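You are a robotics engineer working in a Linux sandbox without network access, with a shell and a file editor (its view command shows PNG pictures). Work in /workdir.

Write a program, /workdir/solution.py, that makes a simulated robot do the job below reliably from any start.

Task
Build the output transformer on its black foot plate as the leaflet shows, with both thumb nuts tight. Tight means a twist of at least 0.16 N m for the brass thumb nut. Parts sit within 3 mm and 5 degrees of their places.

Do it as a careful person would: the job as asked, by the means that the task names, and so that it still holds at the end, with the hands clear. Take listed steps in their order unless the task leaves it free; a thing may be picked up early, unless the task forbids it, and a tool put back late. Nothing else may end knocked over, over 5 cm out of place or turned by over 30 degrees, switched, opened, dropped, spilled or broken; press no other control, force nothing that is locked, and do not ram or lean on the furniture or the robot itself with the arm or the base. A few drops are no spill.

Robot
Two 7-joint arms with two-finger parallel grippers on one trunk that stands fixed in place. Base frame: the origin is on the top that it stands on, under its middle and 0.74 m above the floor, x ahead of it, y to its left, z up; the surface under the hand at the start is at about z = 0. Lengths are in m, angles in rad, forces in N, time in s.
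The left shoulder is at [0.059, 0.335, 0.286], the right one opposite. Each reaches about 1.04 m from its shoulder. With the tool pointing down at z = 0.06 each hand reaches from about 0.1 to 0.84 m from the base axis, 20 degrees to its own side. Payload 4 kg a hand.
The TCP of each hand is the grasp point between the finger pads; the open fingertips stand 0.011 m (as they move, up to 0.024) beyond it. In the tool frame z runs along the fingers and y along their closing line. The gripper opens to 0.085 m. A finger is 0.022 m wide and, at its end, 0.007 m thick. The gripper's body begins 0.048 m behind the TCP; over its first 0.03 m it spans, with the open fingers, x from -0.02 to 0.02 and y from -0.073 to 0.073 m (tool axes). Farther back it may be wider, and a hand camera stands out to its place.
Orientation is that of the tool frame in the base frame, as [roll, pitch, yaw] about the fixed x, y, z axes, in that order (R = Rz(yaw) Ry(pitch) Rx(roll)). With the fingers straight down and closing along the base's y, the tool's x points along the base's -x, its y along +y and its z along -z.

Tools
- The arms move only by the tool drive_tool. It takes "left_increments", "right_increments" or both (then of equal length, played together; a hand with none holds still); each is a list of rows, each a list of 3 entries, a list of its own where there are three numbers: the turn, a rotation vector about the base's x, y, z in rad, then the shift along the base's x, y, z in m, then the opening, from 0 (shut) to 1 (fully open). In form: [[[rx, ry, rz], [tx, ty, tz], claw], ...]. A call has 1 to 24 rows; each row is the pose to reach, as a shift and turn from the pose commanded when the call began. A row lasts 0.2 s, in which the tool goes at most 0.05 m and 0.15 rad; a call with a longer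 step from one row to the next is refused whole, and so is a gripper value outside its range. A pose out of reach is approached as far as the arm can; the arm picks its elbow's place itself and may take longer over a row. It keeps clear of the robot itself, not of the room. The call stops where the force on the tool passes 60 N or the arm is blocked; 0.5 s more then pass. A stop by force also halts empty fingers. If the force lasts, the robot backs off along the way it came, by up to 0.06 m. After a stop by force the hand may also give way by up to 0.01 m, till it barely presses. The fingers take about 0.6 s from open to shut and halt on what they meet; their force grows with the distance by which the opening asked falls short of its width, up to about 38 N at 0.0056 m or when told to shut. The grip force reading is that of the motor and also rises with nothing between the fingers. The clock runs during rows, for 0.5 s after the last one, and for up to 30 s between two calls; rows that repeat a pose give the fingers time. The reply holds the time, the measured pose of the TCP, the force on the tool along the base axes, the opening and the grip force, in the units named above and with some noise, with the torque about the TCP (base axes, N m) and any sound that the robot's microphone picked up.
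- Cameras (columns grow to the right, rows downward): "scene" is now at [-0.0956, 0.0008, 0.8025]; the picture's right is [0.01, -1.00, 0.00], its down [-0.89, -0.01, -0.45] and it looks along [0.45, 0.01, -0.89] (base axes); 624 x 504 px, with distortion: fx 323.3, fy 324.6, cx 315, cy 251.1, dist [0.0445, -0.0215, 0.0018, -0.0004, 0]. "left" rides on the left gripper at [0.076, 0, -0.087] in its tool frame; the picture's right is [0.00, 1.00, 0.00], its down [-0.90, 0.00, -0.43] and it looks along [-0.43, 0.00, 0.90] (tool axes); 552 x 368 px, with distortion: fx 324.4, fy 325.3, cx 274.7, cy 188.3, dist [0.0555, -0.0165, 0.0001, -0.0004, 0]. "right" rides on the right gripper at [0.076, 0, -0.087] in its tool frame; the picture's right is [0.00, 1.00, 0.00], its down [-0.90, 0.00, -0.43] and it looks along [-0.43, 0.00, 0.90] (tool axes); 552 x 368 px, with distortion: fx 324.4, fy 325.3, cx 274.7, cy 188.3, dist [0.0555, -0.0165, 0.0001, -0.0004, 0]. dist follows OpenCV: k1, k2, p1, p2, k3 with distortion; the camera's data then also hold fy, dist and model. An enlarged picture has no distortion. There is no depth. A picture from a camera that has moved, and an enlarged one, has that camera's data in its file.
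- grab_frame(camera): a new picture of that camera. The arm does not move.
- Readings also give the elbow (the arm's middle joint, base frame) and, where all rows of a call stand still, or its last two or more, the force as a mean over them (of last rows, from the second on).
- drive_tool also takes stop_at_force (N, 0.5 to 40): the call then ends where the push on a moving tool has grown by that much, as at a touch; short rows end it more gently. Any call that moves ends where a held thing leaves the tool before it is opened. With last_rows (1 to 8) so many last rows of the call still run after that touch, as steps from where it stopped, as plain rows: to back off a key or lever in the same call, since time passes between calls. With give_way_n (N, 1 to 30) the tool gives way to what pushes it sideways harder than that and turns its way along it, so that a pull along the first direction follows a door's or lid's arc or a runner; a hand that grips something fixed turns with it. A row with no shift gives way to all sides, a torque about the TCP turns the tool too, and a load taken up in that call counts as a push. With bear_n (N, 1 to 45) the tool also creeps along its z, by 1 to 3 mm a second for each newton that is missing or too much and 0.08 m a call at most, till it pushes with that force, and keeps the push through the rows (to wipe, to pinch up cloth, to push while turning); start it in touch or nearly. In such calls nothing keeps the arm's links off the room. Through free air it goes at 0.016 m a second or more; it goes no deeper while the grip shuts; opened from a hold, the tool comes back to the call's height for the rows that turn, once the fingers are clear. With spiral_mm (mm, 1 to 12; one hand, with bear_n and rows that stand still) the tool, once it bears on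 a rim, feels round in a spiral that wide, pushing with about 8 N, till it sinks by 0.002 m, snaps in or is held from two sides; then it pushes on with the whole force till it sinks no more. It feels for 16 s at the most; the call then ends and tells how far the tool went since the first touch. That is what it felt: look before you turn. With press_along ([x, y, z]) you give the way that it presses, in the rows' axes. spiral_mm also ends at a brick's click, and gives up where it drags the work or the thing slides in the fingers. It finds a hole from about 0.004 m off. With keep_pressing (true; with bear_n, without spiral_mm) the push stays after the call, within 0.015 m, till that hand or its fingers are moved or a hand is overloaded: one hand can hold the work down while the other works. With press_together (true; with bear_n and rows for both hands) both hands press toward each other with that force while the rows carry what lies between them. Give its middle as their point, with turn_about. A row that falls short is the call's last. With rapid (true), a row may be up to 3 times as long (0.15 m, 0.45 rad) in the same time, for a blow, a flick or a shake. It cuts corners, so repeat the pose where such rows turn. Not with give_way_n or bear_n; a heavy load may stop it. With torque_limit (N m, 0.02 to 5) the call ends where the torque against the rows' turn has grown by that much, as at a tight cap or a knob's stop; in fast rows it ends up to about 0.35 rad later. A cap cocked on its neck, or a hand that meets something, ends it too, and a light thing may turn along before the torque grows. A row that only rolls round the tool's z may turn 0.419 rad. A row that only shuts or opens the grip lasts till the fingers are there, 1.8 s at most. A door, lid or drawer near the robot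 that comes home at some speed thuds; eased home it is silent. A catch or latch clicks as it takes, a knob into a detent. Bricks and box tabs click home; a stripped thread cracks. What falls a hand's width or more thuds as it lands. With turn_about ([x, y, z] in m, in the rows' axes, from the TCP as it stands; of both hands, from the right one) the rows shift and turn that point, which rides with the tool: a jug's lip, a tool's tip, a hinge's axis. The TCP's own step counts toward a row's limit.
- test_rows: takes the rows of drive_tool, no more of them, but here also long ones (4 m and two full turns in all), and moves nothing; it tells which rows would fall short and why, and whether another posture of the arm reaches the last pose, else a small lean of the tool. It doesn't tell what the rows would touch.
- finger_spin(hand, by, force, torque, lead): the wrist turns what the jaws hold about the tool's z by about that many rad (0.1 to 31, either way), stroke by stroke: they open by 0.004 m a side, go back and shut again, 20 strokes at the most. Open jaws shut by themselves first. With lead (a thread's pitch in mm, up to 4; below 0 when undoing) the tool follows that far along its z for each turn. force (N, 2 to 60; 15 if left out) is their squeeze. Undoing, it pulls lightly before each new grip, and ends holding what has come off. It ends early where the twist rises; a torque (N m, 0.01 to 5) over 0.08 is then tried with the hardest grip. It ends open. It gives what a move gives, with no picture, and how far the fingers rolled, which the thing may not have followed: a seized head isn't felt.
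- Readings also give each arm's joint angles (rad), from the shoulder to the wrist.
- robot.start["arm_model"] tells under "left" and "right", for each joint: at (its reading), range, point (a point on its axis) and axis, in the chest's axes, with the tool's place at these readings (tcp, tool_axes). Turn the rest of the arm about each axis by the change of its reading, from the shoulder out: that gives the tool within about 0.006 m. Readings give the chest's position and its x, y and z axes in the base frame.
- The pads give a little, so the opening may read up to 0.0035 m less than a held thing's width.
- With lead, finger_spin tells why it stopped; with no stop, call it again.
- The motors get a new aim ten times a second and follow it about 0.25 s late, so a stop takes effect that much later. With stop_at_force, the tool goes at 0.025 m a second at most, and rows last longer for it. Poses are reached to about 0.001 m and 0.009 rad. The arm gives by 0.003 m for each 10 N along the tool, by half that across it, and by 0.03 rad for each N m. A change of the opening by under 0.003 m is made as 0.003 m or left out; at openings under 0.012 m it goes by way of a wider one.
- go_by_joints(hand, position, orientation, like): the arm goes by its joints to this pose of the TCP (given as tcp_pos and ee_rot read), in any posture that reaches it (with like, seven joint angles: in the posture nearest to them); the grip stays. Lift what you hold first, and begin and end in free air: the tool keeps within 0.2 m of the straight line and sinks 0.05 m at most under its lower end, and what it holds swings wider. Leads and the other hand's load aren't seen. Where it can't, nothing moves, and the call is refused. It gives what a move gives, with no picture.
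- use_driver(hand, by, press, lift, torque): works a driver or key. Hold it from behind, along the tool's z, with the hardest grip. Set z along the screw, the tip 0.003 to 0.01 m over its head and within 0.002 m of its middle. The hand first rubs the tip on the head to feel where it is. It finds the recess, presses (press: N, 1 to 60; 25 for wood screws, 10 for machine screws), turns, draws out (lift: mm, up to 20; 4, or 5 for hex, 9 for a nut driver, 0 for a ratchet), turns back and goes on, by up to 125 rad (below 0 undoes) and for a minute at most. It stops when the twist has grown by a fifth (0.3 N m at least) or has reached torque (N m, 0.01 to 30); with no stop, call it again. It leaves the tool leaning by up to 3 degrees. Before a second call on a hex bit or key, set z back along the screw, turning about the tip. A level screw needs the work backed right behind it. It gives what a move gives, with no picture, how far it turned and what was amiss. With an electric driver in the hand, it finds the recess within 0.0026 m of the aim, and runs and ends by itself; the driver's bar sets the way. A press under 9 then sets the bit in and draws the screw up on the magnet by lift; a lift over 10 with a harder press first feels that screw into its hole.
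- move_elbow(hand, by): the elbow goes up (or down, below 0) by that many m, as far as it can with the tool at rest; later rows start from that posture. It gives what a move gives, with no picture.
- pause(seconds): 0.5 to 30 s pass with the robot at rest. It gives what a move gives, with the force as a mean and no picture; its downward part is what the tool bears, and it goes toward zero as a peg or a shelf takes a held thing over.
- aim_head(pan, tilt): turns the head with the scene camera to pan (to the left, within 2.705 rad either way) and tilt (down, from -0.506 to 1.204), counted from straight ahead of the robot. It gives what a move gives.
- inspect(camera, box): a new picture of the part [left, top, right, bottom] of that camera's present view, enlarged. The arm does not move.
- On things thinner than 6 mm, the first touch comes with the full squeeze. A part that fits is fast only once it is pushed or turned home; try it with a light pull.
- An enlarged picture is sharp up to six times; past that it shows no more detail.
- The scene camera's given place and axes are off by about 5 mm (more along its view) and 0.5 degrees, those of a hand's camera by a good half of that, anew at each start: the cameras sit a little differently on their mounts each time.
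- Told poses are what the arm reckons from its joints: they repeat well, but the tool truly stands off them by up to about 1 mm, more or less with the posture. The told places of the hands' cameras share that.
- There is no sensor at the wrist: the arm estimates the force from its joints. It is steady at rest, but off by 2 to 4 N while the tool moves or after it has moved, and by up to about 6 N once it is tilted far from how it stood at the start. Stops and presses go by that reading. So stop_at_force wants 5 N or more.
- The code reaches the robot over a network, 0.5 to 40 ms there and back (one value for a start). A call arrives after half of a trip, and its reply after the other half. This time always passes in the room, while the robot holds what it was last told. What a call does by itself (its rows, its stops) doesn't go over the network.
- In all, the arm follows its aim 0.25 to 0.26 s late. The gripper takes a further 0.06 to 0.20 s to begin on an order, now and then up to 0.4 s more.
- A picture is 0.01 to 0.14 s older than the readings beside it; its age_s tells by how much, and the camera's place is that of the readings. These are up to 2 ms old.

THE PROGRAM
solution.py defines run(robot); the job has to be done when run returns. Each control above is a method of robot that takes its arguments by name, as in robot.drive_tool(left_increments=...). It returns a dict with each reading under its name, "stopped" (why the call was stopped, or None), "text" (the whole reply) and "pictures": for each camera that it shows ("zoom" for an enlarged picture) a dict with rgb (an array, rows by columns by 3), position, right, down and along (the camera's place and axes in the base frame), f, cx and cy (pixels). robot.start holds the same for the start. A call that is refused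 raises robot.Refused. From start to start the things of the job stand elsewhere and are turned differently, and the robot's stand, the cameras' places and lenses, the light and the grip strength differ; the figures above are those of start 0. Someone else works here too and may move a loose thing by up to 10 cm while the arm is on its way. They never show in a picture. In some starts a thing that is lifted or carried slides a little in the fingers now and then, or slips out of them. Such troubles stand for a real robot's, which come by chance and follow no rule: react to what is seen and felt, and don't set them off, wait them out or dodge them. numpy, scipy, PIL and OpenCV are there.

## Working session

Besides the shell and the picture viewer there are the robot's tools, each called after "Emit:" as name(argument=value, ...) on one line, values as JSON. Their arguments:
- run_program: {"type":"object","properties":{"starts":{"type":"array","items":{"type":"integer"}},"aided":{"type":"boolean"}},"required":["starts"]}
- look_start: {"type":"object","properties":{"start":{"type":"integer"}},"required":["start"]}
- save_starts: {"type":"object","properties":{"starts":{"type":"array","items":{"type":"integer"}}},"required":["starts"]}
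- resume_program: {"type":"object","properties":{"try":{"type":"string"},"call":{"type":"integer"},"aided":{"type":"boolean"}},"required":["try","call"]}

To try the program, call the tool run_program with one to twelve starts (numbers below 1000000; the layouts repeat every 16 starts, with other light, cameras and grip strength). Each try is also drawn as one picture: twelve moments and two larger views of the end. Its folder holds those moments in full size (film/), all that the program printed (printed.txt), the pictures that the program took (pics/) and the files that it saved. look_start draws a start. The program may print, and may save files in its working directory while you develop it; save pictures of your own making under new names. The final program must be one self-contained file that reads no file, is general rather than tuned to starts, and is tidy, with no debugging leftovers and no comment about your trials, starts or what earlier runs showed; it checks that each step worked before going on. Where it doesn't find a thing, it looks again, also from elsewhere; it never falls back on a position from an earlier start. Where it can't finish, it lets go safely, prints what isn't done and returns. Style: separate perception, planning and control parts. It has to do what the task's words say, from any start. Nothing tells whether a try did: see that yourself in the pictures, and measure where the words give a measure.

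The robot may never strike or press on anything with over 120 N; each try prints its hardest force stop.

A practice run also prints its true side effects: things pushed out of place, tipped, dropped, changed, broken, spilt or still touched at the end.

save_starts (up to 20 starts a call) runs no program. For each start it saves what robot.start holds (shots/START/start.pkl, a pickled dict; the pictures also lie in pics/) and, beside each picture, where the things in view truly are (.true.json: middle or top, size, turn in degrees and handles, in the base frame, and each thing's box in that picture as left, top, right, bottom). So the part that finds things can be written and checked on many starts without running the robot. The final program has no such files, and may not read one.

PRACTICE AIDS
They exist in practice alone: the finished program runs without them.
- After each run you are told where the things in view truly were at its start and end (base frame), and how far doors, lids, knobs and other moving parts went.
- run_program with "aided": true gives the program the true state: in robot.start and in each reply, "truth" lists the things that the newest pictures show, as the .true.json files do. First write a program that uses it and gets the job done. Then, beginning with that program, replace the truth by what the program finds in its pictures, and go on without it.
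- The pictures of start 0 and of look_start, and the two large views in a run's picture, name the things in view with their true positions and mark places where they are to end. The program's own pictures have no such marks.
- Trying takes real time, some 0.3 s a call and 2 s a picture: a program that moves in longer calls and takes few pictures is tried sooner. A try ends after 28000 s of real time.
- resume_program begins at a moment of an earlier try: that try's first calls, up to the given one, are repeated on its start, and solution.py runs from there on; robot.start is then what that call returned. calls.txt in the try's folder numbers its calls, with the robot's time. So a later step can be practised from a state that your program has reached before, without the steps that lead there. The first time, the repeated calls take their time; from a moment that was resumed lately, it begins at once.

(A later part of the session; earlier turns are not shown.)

View /workdir/runs/048_start70/film.png

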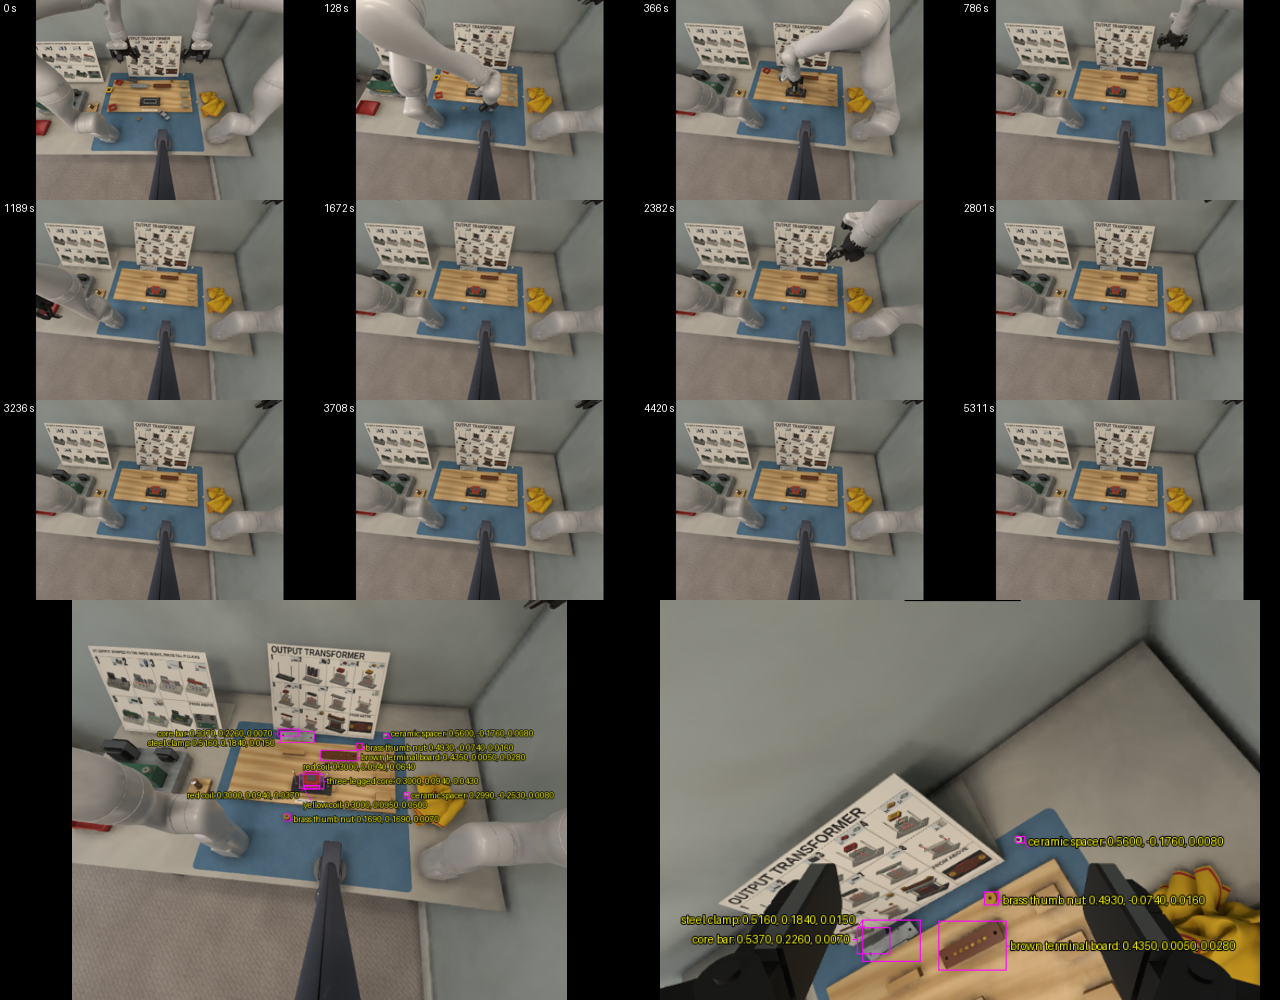

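View /workdir/runs/048_start71/film.png

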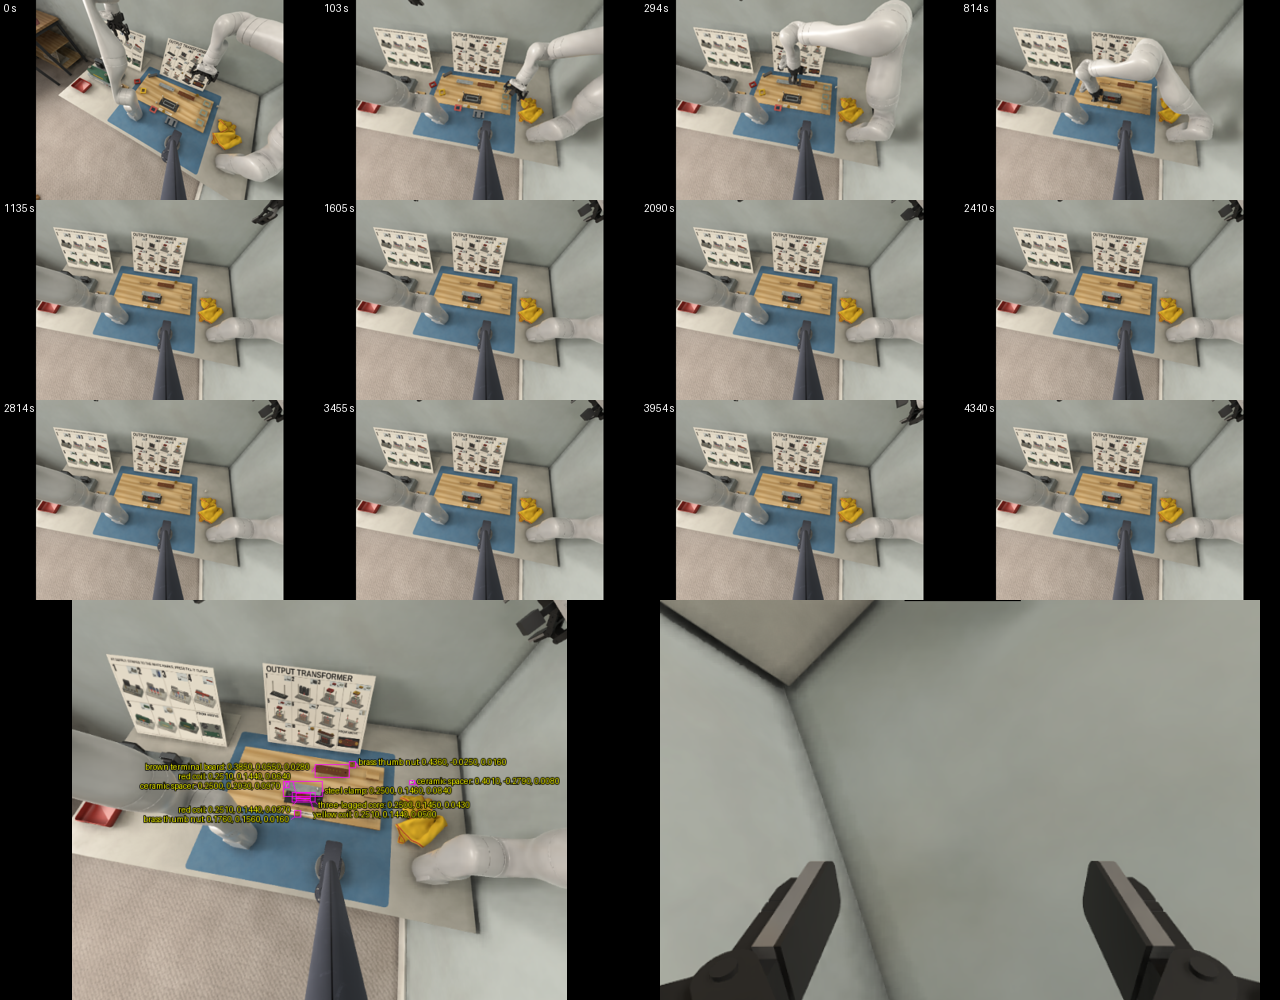

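```bash
cd /workdir && cat dev/rp.py; sed -n 355,440p runs/048_start71/log.txt | cut -c1-220; ls runs/048_start71/*.pkl; cat src/35_world.py
```

```text
# helpers to load states / recorded fit arguments of a run offline
exec(open('/workdir/dev/common.py').read())
import pickle,os
_CONST = {n: v for n, v in list(globals().items()) if isinstance(v, (Kind, Shape))}
class _U(pickle.Unpickler):
    run=None
    def persistent_load(self, k):
        if k[0]=='png': return cv2.imdecode(np.frombuffer(k[1],np.uint8),-1)
        if k[0]=='cache': return {}
        if k[0]=='ones': return np.ones(k[1],np.float32)
        return STEPS[k[1]] if k[0] == 'step' else None if k[0] == 'robot' else globals()[k[1]].shape if k[0] == 's' else globals()[k[1]]
def state(run,name):
    f=glob.glob(f'/workdir/runs/{run}*/{name}*.pkl')[0]; u=_U(open(f,'rb')); u.run=run; return u.load()
def args(run,n): return state(run,'args/%03d'%n)
def cpic(run,call):
    d=glob.glob(f'/workdir/runs/{run}*')[0]
    calls=[int(l.split()[0]) for l in open(d+'/calls.txt') if l[0].isdigit() and ('inspect' in l or 'grab' in l)]
    ns=sorted(int(os.path.basename(f).split('_')[0]) for f in glob.glob(d+'/pics/*.png')); ns=[n for n in ns if n]
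    return pic(run,ns[calls.index(call)])
def names(w):
    n={id(w.table):'table',id(w.board):'board',id(w.mast):'mast',id(w.clutter):'clutter',id(w.foot):'foot'}
    return lambda t: n.get(id(t)) or (t.kind.name if hasattr(t,'kind') else 'base' if t in w.bases else 'leaflet' if t in w.leaflets else 'stand' if t in w.stands else 'wall')
def hits(pl,tool,opening,part):
    nm=names(pl.world)
    return sorted({nm(t)+':'+l for t in pl.world.things(part) for l,s,r in (('f',fingers(opening),FINGER_ROOM),('p',PALM,PALM_ROOM)) if collide(s,tool,t.shape,t.T,r+t.margin)})
def why(b,part,goals,lean):
    pl=b.planner; kind=part.kind; c=collections.Counter()
    for cost,R,width in sorted(pl.orientations(part,goals,lean),key=lambda i:i[0]):
        out=[]
        for arm in pl.arms:
            mid=pose(part.T[:3,3]-R[:,2]*(fingertip(width)-kind.depths[0]),R); ready=backed_off(mid,READY)
            if pl.posture(arm,aloft(ready,FULL_OPENING),ready,mid) is None: out.append('reach' if arm.chain.solve(mid) is None else 'links'); continue
            g=list(itertools.islice(pl.grips(arm,part,R,width),1))
            if g: out.append('GRIP place=%s'%(any(pl.placings(arm,g[0][1],part,inverse(g[0][0].tool)@part.T,width,goals,lean,6))))
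            else: out.append(hits(pl,shifted(mid,R[:,2]*(kind.depths[-1]-kind.depths[0])),width+5*MM,part)+['rdy']+hits(pl,ready,width,part))
        print('%.2f w%.0f z'%(cost,width*1e3),R[:,2],'x',R[:,0],out)
def refit_leaflets(b):
    w=b.world; eye=np.array([-0.09,0,0.8])
    for l in w.leaflets:
        if l.T[2,3]>0.011: l.T=pose(eye+(l.T[:3,3]-eye)*(0.8-0.0055)/(0.8-l.T[2,3]),l.T[:3,:3])
 838.8    find_known #226 q0.94 at [249.95 202.63  97.59] moved [ 0.22 -0.22 -0.71 -0.08  1.24 -0.01] 0.7s
 838.8 STEP 10 spacer 649
 838.8    plan spacer 1 ('right', 'cost 0.17', 'tilt 0', 'yaw 75', 'open 26', array([ 0.  ,  0.  , 18.55])) 2.8s
 844.9    follow #228 q0.96 m1.07 at [ 423.06 -200.56    8.  ] moved [-2.72  0.03 -0.   -1.23  1.47 -0.  ] 0.8s
 844.9    plan spacer 1 ('right', 'cost 0.13', 'tilt 0', 'yaw 105', 'open 26', array([ 0.  ,  0.  , 18.55])) 2.5s
 849.5    follow #229 q0.98 m1.09 at [ 423.24 -200.39    8.  ] moved [ 0.18  0.17  0.    0.4  -2.19  0.  ] 0.5s
 849.5    follow #230 q0.97 m1.08 at [ 423.15 -200.47    8.  ] moved [-0.09 -0.08  0.   -1.12  0.82 -0.  ] 0.5s
 853.6      [657] drive_tool r {'stop_at_force': 9} [ 423.1 -200.    26.4] F [0.3, 0.8, 0.7] w 0.0264 q3 0.02 
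 857.2    find_in_hand #231 q0.91 at [-0.21  0.13 18.21] moved [ 0.43  0.13 -0.05 -2.07  8.77  0.03] 0.4s
 863.8 DROP spacer 0.2
 864.5 !! SETBACK 
 865.3 STEP 10 spacer 667
 867.9    refit_board 1 [-5.11  1.35 -1.65  6.    6.43 -6.09]
 867.9    refit_board 9 [-1.3  -1.68 -0.38  2.8   0.74 -0.02]
 867.9    forgot []
 867.9    pick_out (0, 0.88) 9 14.2s [] missing ['spacer']
 867.9    pick_out (1, 0.82) 9 10.7s [('spacer', [403.0, -281.0, 8.0], 0)] missing []
 867.9    plan spacer 1 None 6.4s
 867.9    plan spacer 5 None 13.5s
 867.9    plan spacer 5 None 13.1s
 901.7    follow #232 q1.00 m1.11 at [ 400.76 -280.02    8.  ] moved [-2.62  0.75  0.    0.63 -2.05  0.  ] 0.7s
 903.4    follow #233 q0.94 m1.04 at [ 400.83 -280.11    8.  ] moved [ 0.07 -0.09  0.    0.27  0.67  0.  ] 0.8s
 903.4    follow #234 q0.95 m1.06 at [ 400.82 -280.06    8.  ] moved [-0.01  0.05  0.   -0.31 -0.88 -0.  ] 1.7s
 903.4    plan spacer 1 None 11.6s
 903.4    plan spacer 5 None 20.2s
 903.4    plan spacer 5 None 17.8s
 903.4    plan spacer 1 None 9.4s
 903.4    plan spacer 5 None 10.6s
 903.4    plan spacer 5 None 11.4s
 903.4 !! SETBACK there is no way to grip the spacer
 903.4 Setback: there is no way to grip the spacer
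 934.1 STEP 10 spacer 685
 937.0    refit_board 1 [-5.14  1.32 -1.66  6.17  6.82 -6.02]
 937.0    refit_board 9 [-1.26 -1.66 -0.41  2.7   0.26 -0.05]
 937.0    forgot []
 937.0    pick_out (0, 0.88) 9 13.9s [] missing ['spacer']
 937.0    pick_out (1, 0.82) 9 8.3s [] missing ['spacer']
 953.5    pick_out (0, 0.88) 4 9.8s [] missing ['spacer']
 953.5    pick_out (1, 0.82) 4 8.8s [] missing ['spacer']
 966.3    pick_out (0, 0.88) 4 12.2s [] missing ['spacer']
 966.3    pick_out (1, 0.82) 4 5.1s [] missing ['spacer']
 983.5    pick_out (0, 0.88) 4 14.6s [] missing ['spacer']
 983.5    pick_out (1, 0.82) 4 12.8s [('spacer', [184.0, 96.0, 7.0], 83)] missing []
1003.0    follow #235 q0.85 m0.80 at [180.15 101.76  36.91] moved [  -3.79    5.68   29.98  191.47  204.22 1519.4 ] 0.3s
1005.5    follow #236 q0.71 m0.79 at [184.09  96.53  17.7 ] moved [  3.95  -5.23 -19.21 324.73   1.    14.52] 0.5s
1005.5    follow #237 None
1008.5    follow #238 q0.78 m0.61 at [185.72 101.17  39.73] moved [   1.63    4.64   22.03 -283.96   -2.86   -2.42] 0.7s
1008.5    refine #239 q0.19 at [183.94  96.87  17.76] moved [ -0.15   0.34   0.06  -0.26   0.19 -10.91] 0.0s
1010.3    follow #240 q0.87 m0.86 at [178.    96.84  34.72] moved [  -6.1     0.31   17.02 -140.72   -1.39   -1.33] 0.4s
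1010.3    follow #241 None
1012.9    follow #242 q0.69 m0.76 at [184.28  97.24  16.72] moved [  6.29   0.4  -18.    44.79   0.86  -7.99] 0.8s
1012.9    follow #243 q0.56 m0.62 at [183.79  97.71  15.64] moved [ -0.49   0.47  -1.08 -42.64  -0.57   4.91] 0.5s
1012.9    plan spacer 1 None 0.0s
1012.9    plan spacer 5 ('left', 'cost 7.80', 'tilt 48', 'yaw -90', 'open 19', array([ 4.  , -0.  , 24.55])) 1.1s
1022.7    follow #244 q0.57 m0.63 at [180.52  88.83  18.26] moved [   -3.27    -8.88     2.62   506.61    80.37 -1468.54] 0.4s
1022.7    plan spacer 1 None 0.0s
1022.7    plan spacer 5 ('left', 'cost 7.64', 'tilt 48', 'yaw -90', 'open 19', array([ 4.  , -0.  , 24.55])) 1.2s
1026.3    follow #245 None
1026.3 !! SETBACK the spacer isn't where it was seen
1026.3 Setback: the spacer isn't where it was seen
1027.4 STEP 10 spacer 734
1032.4    refit_board 1 [-5.07  1.26 -1.68  6.35  6.44 -5.82]
1032.4    refit_board 9 [-1.33 -1.61 -0.42  2.65  0.53 -0.11]
1032.4    forgot []
1032.4    pick_out (0, 0.88) 9 8.0s [] missing ['spacer']
1032.4    pick_out (1, 0.82) 9 6.8s [] missing ['spacer']
1048.8    pick_out (0, 0.88) 4 6.5s [] missing ['spacer']
1048.8    pick_out (1, 0.82) 4 6.5s [('spacer', [184.0, 96.0, 6.0], 99)] missing []
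1069.1    follow #246 q0.85 m0.79 at [179.52 101.86  37.13] moved [  -4.25    5.73   30.94  244.45  205.12 1504.27] 0.3s
1070.9    follow #247 q0.83 m0.65 at [181.15  91.92  39.94] moved [  1.64  -9.94   2.81 334.48   1.33  16.9 ] 0.6s
1070.9    refine #248 q0.10 at [179.3  102.01  37.2 ] moved [-0.22  0.15  0.07 -0.42  0.04  2.92] 0.0s
1072.8    follow #249 q0.71 m0.79 at [185.5   99.55  24.47] moved [  5.98  -2.31 -12.66  24.77   1.22   9.42] 0.5s
1072.8    follow #250 None
1075.2    follow #251 q0.87 m0.86 at [177.51  96.91  34.46] moved [ -7.99  -2.64   9.99 160.9    1.49   3.83] 0.3s
1075.2    follow #252 None
1077.6    follow #253 q0.68 m0.76 at [185.45  96.99  16.77] moved [  7.94   0.08 -17.69  51.65   0.83  -5.8 ] 0.5s
1077.6    follow #254 q0.56 m0.63 at [184.95  96.88  25.43] moved [-0.5  -0.11  8.66 -1.75  0.16 -1.65] 0.5s
1077.6    plan spacer 1 None 0.0s
1077.6    plan spacer 5 ('left', 'cost 7.31', 'tilt 60', 'yaw 69', 'open 19', array([-4.  ,  0.  , 20.05])) 5.0s
1099.5    follow #255 q0.54 m0.60 at [189.54  89.78  27.79] moved [   4.59   -7.1     2.36  438.2  -146.13 1475.48] 0.3s
1099.5    plan spacer 1 None 0.0s
1099.5    plan spacer 5 ('left', 'cost 6.93', 'tilt 60', 'yaw 69', 'open 19', array([-4.  ,  0.  , 20.05])) 4.6s
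1106.6    follow #256 q0.85 m0.79 at [189.42  91.6   39.53] moved [  4.47  -5.28  14.1   68.7    1.46 -12.59] 0.4s
1106.6    plan spacer 1 None 0.0s
1106.6    plan spacer 5 ('left', 'cost 6.42', 'tilt 55', 'yaw -91', 'open 26', array([ 0.  ,  0.  , 18.55])) 11.8s
1126.2    follow #257 None
runs/048_start71/state_0_106.pkl
runs/048_start71/state_0_128.pkl
runs/048_start71/state_0_150.pkl
runs/048_start71/state_0_87.pkl
runs/048_start71/state_10_1021.pkl
runs/048_start71/state_10_1136.pkl
runs/048_start71/state_10_1259.pkl
runs/048_start71/state_10_1387.pkl
runs/048_start71/state_10_1405.pkl
runs/048_start71/state_10_1520.pkl
runs/048_start71/state_10_1582.pkl
runs/048_start71/state_10_1600.pkl
runs/048_start71/state_10_1642.pkl
runs/048_start71/state_10_1756.pkl
runs/048_start71/state_10_1774.pkl
runs/048_start71/state_10_1902.pkl
runs/048_start71/state_10_1920.pkl
runs/048_start71/state_10_2015.pkl
runs/048_start71/state_10_2131.pkl
runs/048_start71/state_10_2149.pkl
runs/048_start71/state_10_2265.pkl
runs/048_start71/state_10_649.pkl
runs/048_start71/state_10_667.pkl
runs/048_start71/state_10_685.pkl
runs/048_start71/state_10_734.pkl
runs/048_start71/state_10_776.pkl
runs/048_start71/state_10_893.pkl
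runs/048_start71/state_10_911.pkl
runs/048_start71/state_1_185.pkl
runs/048_start71/state_2_220.pkl
runs/048_start71/state_2_239.pkl
runs/048_start71/state_3_274.pkl
runs/048_start71/state_3_292.pkl
runs/048_start71/state_4_344.pkl
runs/048_start71/state_5_382.pkl
runs/048_start71/state_6_418.pkl
runs/048_start71/state_6_437.pkl
runs/048_start71/state_6_460.pkl
runs/048_start71/state_7_507.pkl
runs/048_start71/state_7_524.pkl
runs/048_start71/state_8_570.pkl
runs/048_start71/state_9_615.pkl


# ======================================================================================
# Perception: where the parts are
# ======================================================================================

LOOSE = spread(0.01, 0.006, 0.15, 0.2)
KNOWN = spread(2 * MM, 1.5 * MM, 0.003, 0.01)
HELD = np.array([2.5 * MM, 1.2 * MM, 2.5 * MM, 0.015, 0.1, 0.015])
CERTAIN, SURE, LIKELY, POSSIBLE = 0.97, 0.88, 0.72, 0.55  # grades of merit
WIDE_BERTH, NARROW_BERTH = 15 * MM, 4 * MM  # left round a leaflet as a rule, and to get at a part beside it


class Thing:
    """Something with a place, and the room to be left round it."""

    def __init__(self, shape, T, margin=0.0):
        self.shape, self.T, self.margin = shape, T, margin


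class Part(Thing):
    def __init__(self, kind, T, doubtful=False):
        super().__init__(kind.shape, T, 1.5 * MM)
        self.kind, self.doubtful, self.failed_grips = kind, doubtful, []


class World:
    """What has been seen of the bench. The foot plate comes first among the things that are built."""

    def __init__(self, shoulders):
        self.table, self.mast = Thing(TABLE, pose()), Thing(MAST, pose(), 0.015)
        self.bases = [Thing(ARM_BASE, pose(shoulder * [1, 1, 0]), 0.015) for shoulder in shoulders]
        self.board = self.foot = self.clutter = None
        self.surfaces, self.furniture = [self.table], [self.mast]
        self.leaflets, self.stands, self.loose, self.built = [], [], [], []
        self.lost_at = []  # where parts have gone missing, or something unknown was met, since the last search
        self.decoys = []   # parts that weren't to be had where they were seen

    def furnish(self, board, leaflets):
        self.board, self.clutter = Thing(BOARD, board), Thing(BEYOND_MAT, board)
        self.surfaces = [self.table, self.board]
        self.stands = [Thing(shape, board @ T) for _, shape, T in STANDS]
        self.leaflets = [Thing(LEAFLET, T, WIDE_BERTH) for T in leaflets]
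        self.furniture = [self.mast, self.clutter, Thing(WALL, board, 0.02), *self.leaflets]

    def keep_from_leaflets(self, berth):
        for leaflet in self.leaflets:
            leaflet.margin = berth

    def things(self, besides=None):
        everything = self.surfaces + self.furniture + self.bases + self.stands + self.built + self.loose
        return [thing for thing in everything if thing is not besides]

    def blockers(self, besides=None):
        """The shapes that can hide something from a camera."""
        movable = [(thing.shape, thing.T) for thing in self.built + self.loose + self.leaflets if thing is not besides]
        return movable + [(BOARD_BULK, self.board.T), (MAST_FOOT, self.mast.T)] + [(ARM_FOOT, base.T) for base in self.bases]

    def missing(self):
        """How many parts of each kind are neither built in nor known to lie anywhere."""
        known = collections.Counter(part.kind for part in self.built[1:] + self.loose)
        return collections.Counter(step.kind for step in STEPS) - known

    def beyond_board(self, points):
        """How far points lie beyond the board's rim; negative on the board."""
        return BOARD.solids[0].side_distance(apply(inverse(self.board.T), points))

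    def outward(self, point):
        """The way off the board across the rim that is nearest to a point."""
        local = apply(inverse(self.board.T), point)
        axis = int((np.abs(local[:2]) - BOARD.high[:2]).argmax())
        return self.board.T[:3, axis] * math.copysign(1, local[axis])

    def ground(self, point):
        """The height of the board or the table under a point."""
        return BOARD_TOP * MM if self.beyond_board(point) < 0 else 0.0

    def sunk(self, points):
        """How deep the deepest of the points lies in the table or the board; negative if all are above them."""
        return float(((self.beyond_board(points) < -1 * MM) * BOARD_TOP * MM - points[:, 2]).max())

    def gap(self, kind, points):
        """How far the points of a part are from the nearest thing of another kind that could bear them."""
        bearers = self.surfaces + self.stands + self.built + [part for part in self.loose if part.kind is not kind]
        return min(thing.shape.distance(apply(inverse(thing.T), points)).min() for thing in bearers)

    def floor(self, point):
        """The height of the uppermost fixed surface under a point."""
        tops = [thing.T[2, 3] + solid.centre[2] + solid.half[2] * thing.T[2, 2] for thing in self.stands + self.built
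                for solid in thing.shape.solids if solid.side_distance(apply(inverse(thing.T), point)) < 0]
        return max(tops, default=self.ground(point))

    def rest(self, kind, R, point):
        """The pose of a part that lies over a point. On a stand, the clamp's lips hang down beside it."""
        floor = self.floor(point)
        if kind is CLAMP and R[2, 2] > 0.9 and floor > self.ground(point):
            return pose([*point[:2], floor + CLAMP.shape.high[2]], R)
        return lying(kind, R, point, floor)


@functools.cache
def attitudes(kind, thoroughness):
    """Orientations to look for: 0 upright, 1 every way in which the part can lie level, 2 any way at all."""
    rests = [rest for rest, _ in kind.rests[:None if thoroughness else 1]]
    step = np.clip(4.5 * MM / kind.shape.reach, 0.06, 0.3) * (1.5 if thoroughness == 2 else 1)
    if thoroughness == 2:
        ups = unit(grid(*[[-1, -0.4, 0, 0.4, 1]] * 3))
        rests = [swing(up + 1e-6 * EX, EZ) for up in ups if norm(up) > 0.5 and (up[2] > 0 or len(kind.rests) > 1)]
    found = []
    for rest in rests:
        alike = np.array([rest @ S[:3, :3] for S in kind.symmetries])
        if all((alike[:, 2] @ other[2]).max() < 0.95 for other, _ in found):
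            period = 2 * math.pi / (np.abs(alike[:, 2] - rest[2]).max(axis=1) < 0.01).sum()
            found.append((rest, np.arange(0, period, step) if period > 1 else [0.0]))
    return [rot(EZ * spin) @ rest for rest, spins in found for spin in spins]


def lying(kind, R, point, floor):
    return pose([*point[:2], floor + kind.height(R)], R)


def level_poses(kind, point, world):
    return [world.rest(kind, R, point) for R in attitudes(kind, 1)]


def slanting_poses(kind, point, world):
    """Ways in which a part with its middle over that point can lie with one side up on the board's rim."""
    beyond, outward = world.beyond_board(point), world.outward(point)
    poses = []
    for R in attitudes(kind, 1):
        reach = float((kind.shape.skin @ R.T @ outward).max())
        if -0.012 < beyond < reach + 0.012:
            for run in (1.8 * reach, 1.1 * reach):
                slope = math.asin(min(BOARD_TOP * MM / run, 0.8))
                poses.append(lying(kind, rot(np.cross(EZ, outward) * slope) @ R, point, 0))
    return poses


def share_shown(shape, T, view):
    """The share of a shape's edges that are within the picture and not behind anything known."""
    return len(outline(view, shape, T)[0]) / max(1, len(outline(view, shape, T, use_blockers=False)[0]))


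def share_marked(shape, T, points, view):
    """The share of some points of a shape at which the picture shows an edge though the shape has none."""
    pixels, scale = view.project(points), view.scale(T[:3, 3])
    edges, k = outline(view, shape, T, use_blockers=False)[1], max(1, round(0.6 * MM * scale))
    plain = np.linalg.norm(pixels[:, None] - edges, axis=2).min(axis=1, initial=np.inf) > max(2 * MM * scale, 3)
    x, y = np.round(pixels[plain & view.frames(pixels, k + 1)]).astype(int).T
    image = view.smoothed(max(0.8, 0.3 * MM * scale))
    slope = np.hypot((image[y, x + k] - image[y, x - k]).mean(axis=1), (image[y + k, x] - image[y - k, x]).mean(axis=1))
    return (slope > 20).sum() / max(len(slope), 30)


def merit(kind, fit, view):
    """About 1 for a right fit; less where few edges bear it out, little of the part shows or its faces look wrong."""
    points = apply(fit.T, kind.shape.inside)
    shown = points[~view.blocked(points)]
    colours = view.colours(shown)
    colours = colours[~glaring(colours)]
    off_colour = np.median(stray(colours, kind.colour)) - 1 if len(colours) > 0.1 * len(points) else 0.0
    if kind is NUT:
        face = apply(fit.T, NUT_FACE[~NUT.shape.hides(NUT_FACE, apply(inverse(fit.T), view.eye))])
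        marked = min(0.3, 2 * share_marked(NUT.shape, fit.T, face[~view.blocked(face)], view))
    else:
        marked = 0.0 if kind.turned or kind.marks else share_marked(kind.shape, fit.T, shown[:200], view) - 0.12
    in_sight = min(1.0, share_shown(kind.shape, fit.T, view) / 0.6, len(shown) / len(points) / 0.5)
    return in_sight * fit.quality / kind.clarity - 0.5 * max(0.0, off_colour) - max(0.0, marked)


def faced(kind, fit, believed, view):
    """The fit of a plate with its lips or pins on the side that the picture shows; in doubt, as was believed."""
    if kind.marks:
        away, toward = sorted((fit.T, fit.T @ pose(rotation=INVERTED)),
                              key=lambda T: apply(inverse(T), view.eye)[2] * kind.marks.high[2])
        shown = refine(kind.marks, toward, [view], KNOWN, 1.5 * MM).quality
        fit.T = toward if shown > (0.3 if toward[:3, 2] @ believed[:3, 2] > 0 else 0.6) else away
    return fit


def settled(kind, fit, views, world):
    """The fit again with the part resting on the bench, and level if the pictures allow that."""
    view, up, R = views[0], fit.T[2, :3], kind.squared(fit.T[:3, :3])
    sunk = world.sunk(apply(fit.T, kind.shape.skin))
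    options = [(fit.T[:3, :3], fit.T[2, 3] + sunk, 0.15)] if sunk > 1 * MM or len(views) == 1 else []
    if angle_between(R[2], up) < 0.05 + 1.5 * MM / kind.shape.reach + 0.3 * (len(views) == 1):
        options = [(R, world.rest(kind, R, fit.T[:3, 3])[2, 3], 0.003), (R, fit.T[2, 3], 0.003)][:1 + (sunk < 0)] + options
    for R, height, tip in options:
        if abs(height - fit.T[2, 3]) < 0.03 * view.depth(fit.T[:3, 3]):
            start = pose(view.on_plane(view.project(fit.T[:3, 3]), height), R)
            again = refine(kind.shape, start, views, spread(5 * MM, 0.6 * MM, tip, 0.1), 1.5 * MM)
            if again.quality > fit.quality - (0.12 if sunk > 2 * MM else 0.05):
                again.T[2, 3] = height if tip < 0.01 else again.T[2, 3]
                return again
    return fit


def follow(kind, T, views, world, reach=0.015, thoroughness=2):
    """Find a part near a pose; the newest picture comes first. None if it isn't there."""
    point, cell = T[:3, 3], np.clip(kind.shape.reach / 25, 0.7 * MM, 1.5 * MM)
    stages = [lambda: [nudged(T, np.r_[0, 0, 0, EZ * a]) for a in (0, -0.1, 0.1)],
              lambda: level_poses(kind, point, world),
              lambda: slanting_poses(kind, point, world),
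              lambda: [pose(point, R) for R in attitudes(kind, 2)]]

    def worth(fit):
        skin = apply(fit.T, kind.shape.skin)
        amiss = max(world.sunk(skin), world.gap(kind, skin) - 0.01) / views[0].depth(point)
        return merit(kind, fit, views[0]) - 8 * max(0.0, amiss - 0.02)

    best, to_beat = None, POSSIBLE
    for stage in stages[:4 if kind.turned else (1, 3, 4)[thoroughness]]:
        fits = candidates(kind.shape, stage(), views, LOOSE, reach, cell, 7, colour=kind.colour)
        fit = max((faced(kind, fit, T, views[0]) for fit in fits), key=worth, default=None)
        if fit is not None and worth(fit) > to_beat:
            best, to_beat = fit, worth(fit) + 0.03
        if to_beat > CERTAIN and not kind.turned:
            break
    if best is not None:
        best = settled(kind, best, views, world)
        best.T, best.merit = kind.nearest(best.T, T), worth(best)
    return best


def find_in_hand(kind, expected, views):
    """Find a held part in pictures reckoned in the tool's frame. It may have slid or swung between the pads."""
    expected = pose(expected[:3, 3], kind.squared(expected[:3, :3], EY))
    best = refine(kind.shape, expected, views, HELD, 2.0 * MM)
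    shifts = np.vstack([grid((-2.5, 0, 2.5), [0], (-2.5, 0, 2.5)), grid([0], (-1.2, 1.2), [0])]) * MM
    others = [refine(kind.shape, shifted(expected, shift), views, HELD, 1.2 * MM) for shift in shifts]
    if max(fit.quality for fit in [best, *others]) < 0.78:
        pivot = pose(EZ * (fingertip(kind.size[1]) - 4 * MM))
        guesses = [shifted(pivot @ turn(EY * a) @ inverse(pivot) @ expected, EZ * z * MM)
                   for a in np.radians(np.arange(-48, 49, 4)) for z in (-3, 0, 3, 6, 10)]
        others += candidates(kind.shape, guesses, views, HELD, 0.012, keep=6)
    return max([best, *others], key=lambda fit: fit.quality + 0.06 * (fit is best) - 10 * norm(difference(fit.T, expected)[:3]))


def find_near_seat(kind, seat, views):
    """Find a part that may have stuck on the way to its seat, or lies askew; None if it isn't there."""
    tips = [np.zeros(3)] + [a * seat[:3, axis] for axis in (0, 1) for a in (-0.4, -0.2, 0.2, 0.4)]
    guesses = [nudged(seat, np.r_[EZ * z * MM, tip + EZ * spin]) for z in range(0, 41, 4) for tip in tips
               for spin in ((0,) if kind.turned else (-0.12, 0, 0.12))]
    fit = locate(kind.shape, guesses, views, LOOSE, 0.02, keep=8, colour=kind.colour)
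    return fit if fit is not None and merit(kind, fit, views[0]) > LIKELY else None


def find_known(shape, T, views):
    """Find something that is within a millimetre or two of a pose. Little of it may show, so steps are short."""
    shifts = np.vstack([np.zeros(3), *(side * np.diag([1.2, 1.2, 2.0]) * MM for side in SIDES)])
    fits = [refine(shape, shifted(T, shift), views, KNOWN, 1.0 * MM) for shift in shifts]
    fits.append(refine(shape, T, views, KNOWN, 2.5 * MM))
    return max(fits, key=lambda fit: fit.quality - 30 * norm(fit.T[:3, 3] - T[:3, 3]))
```

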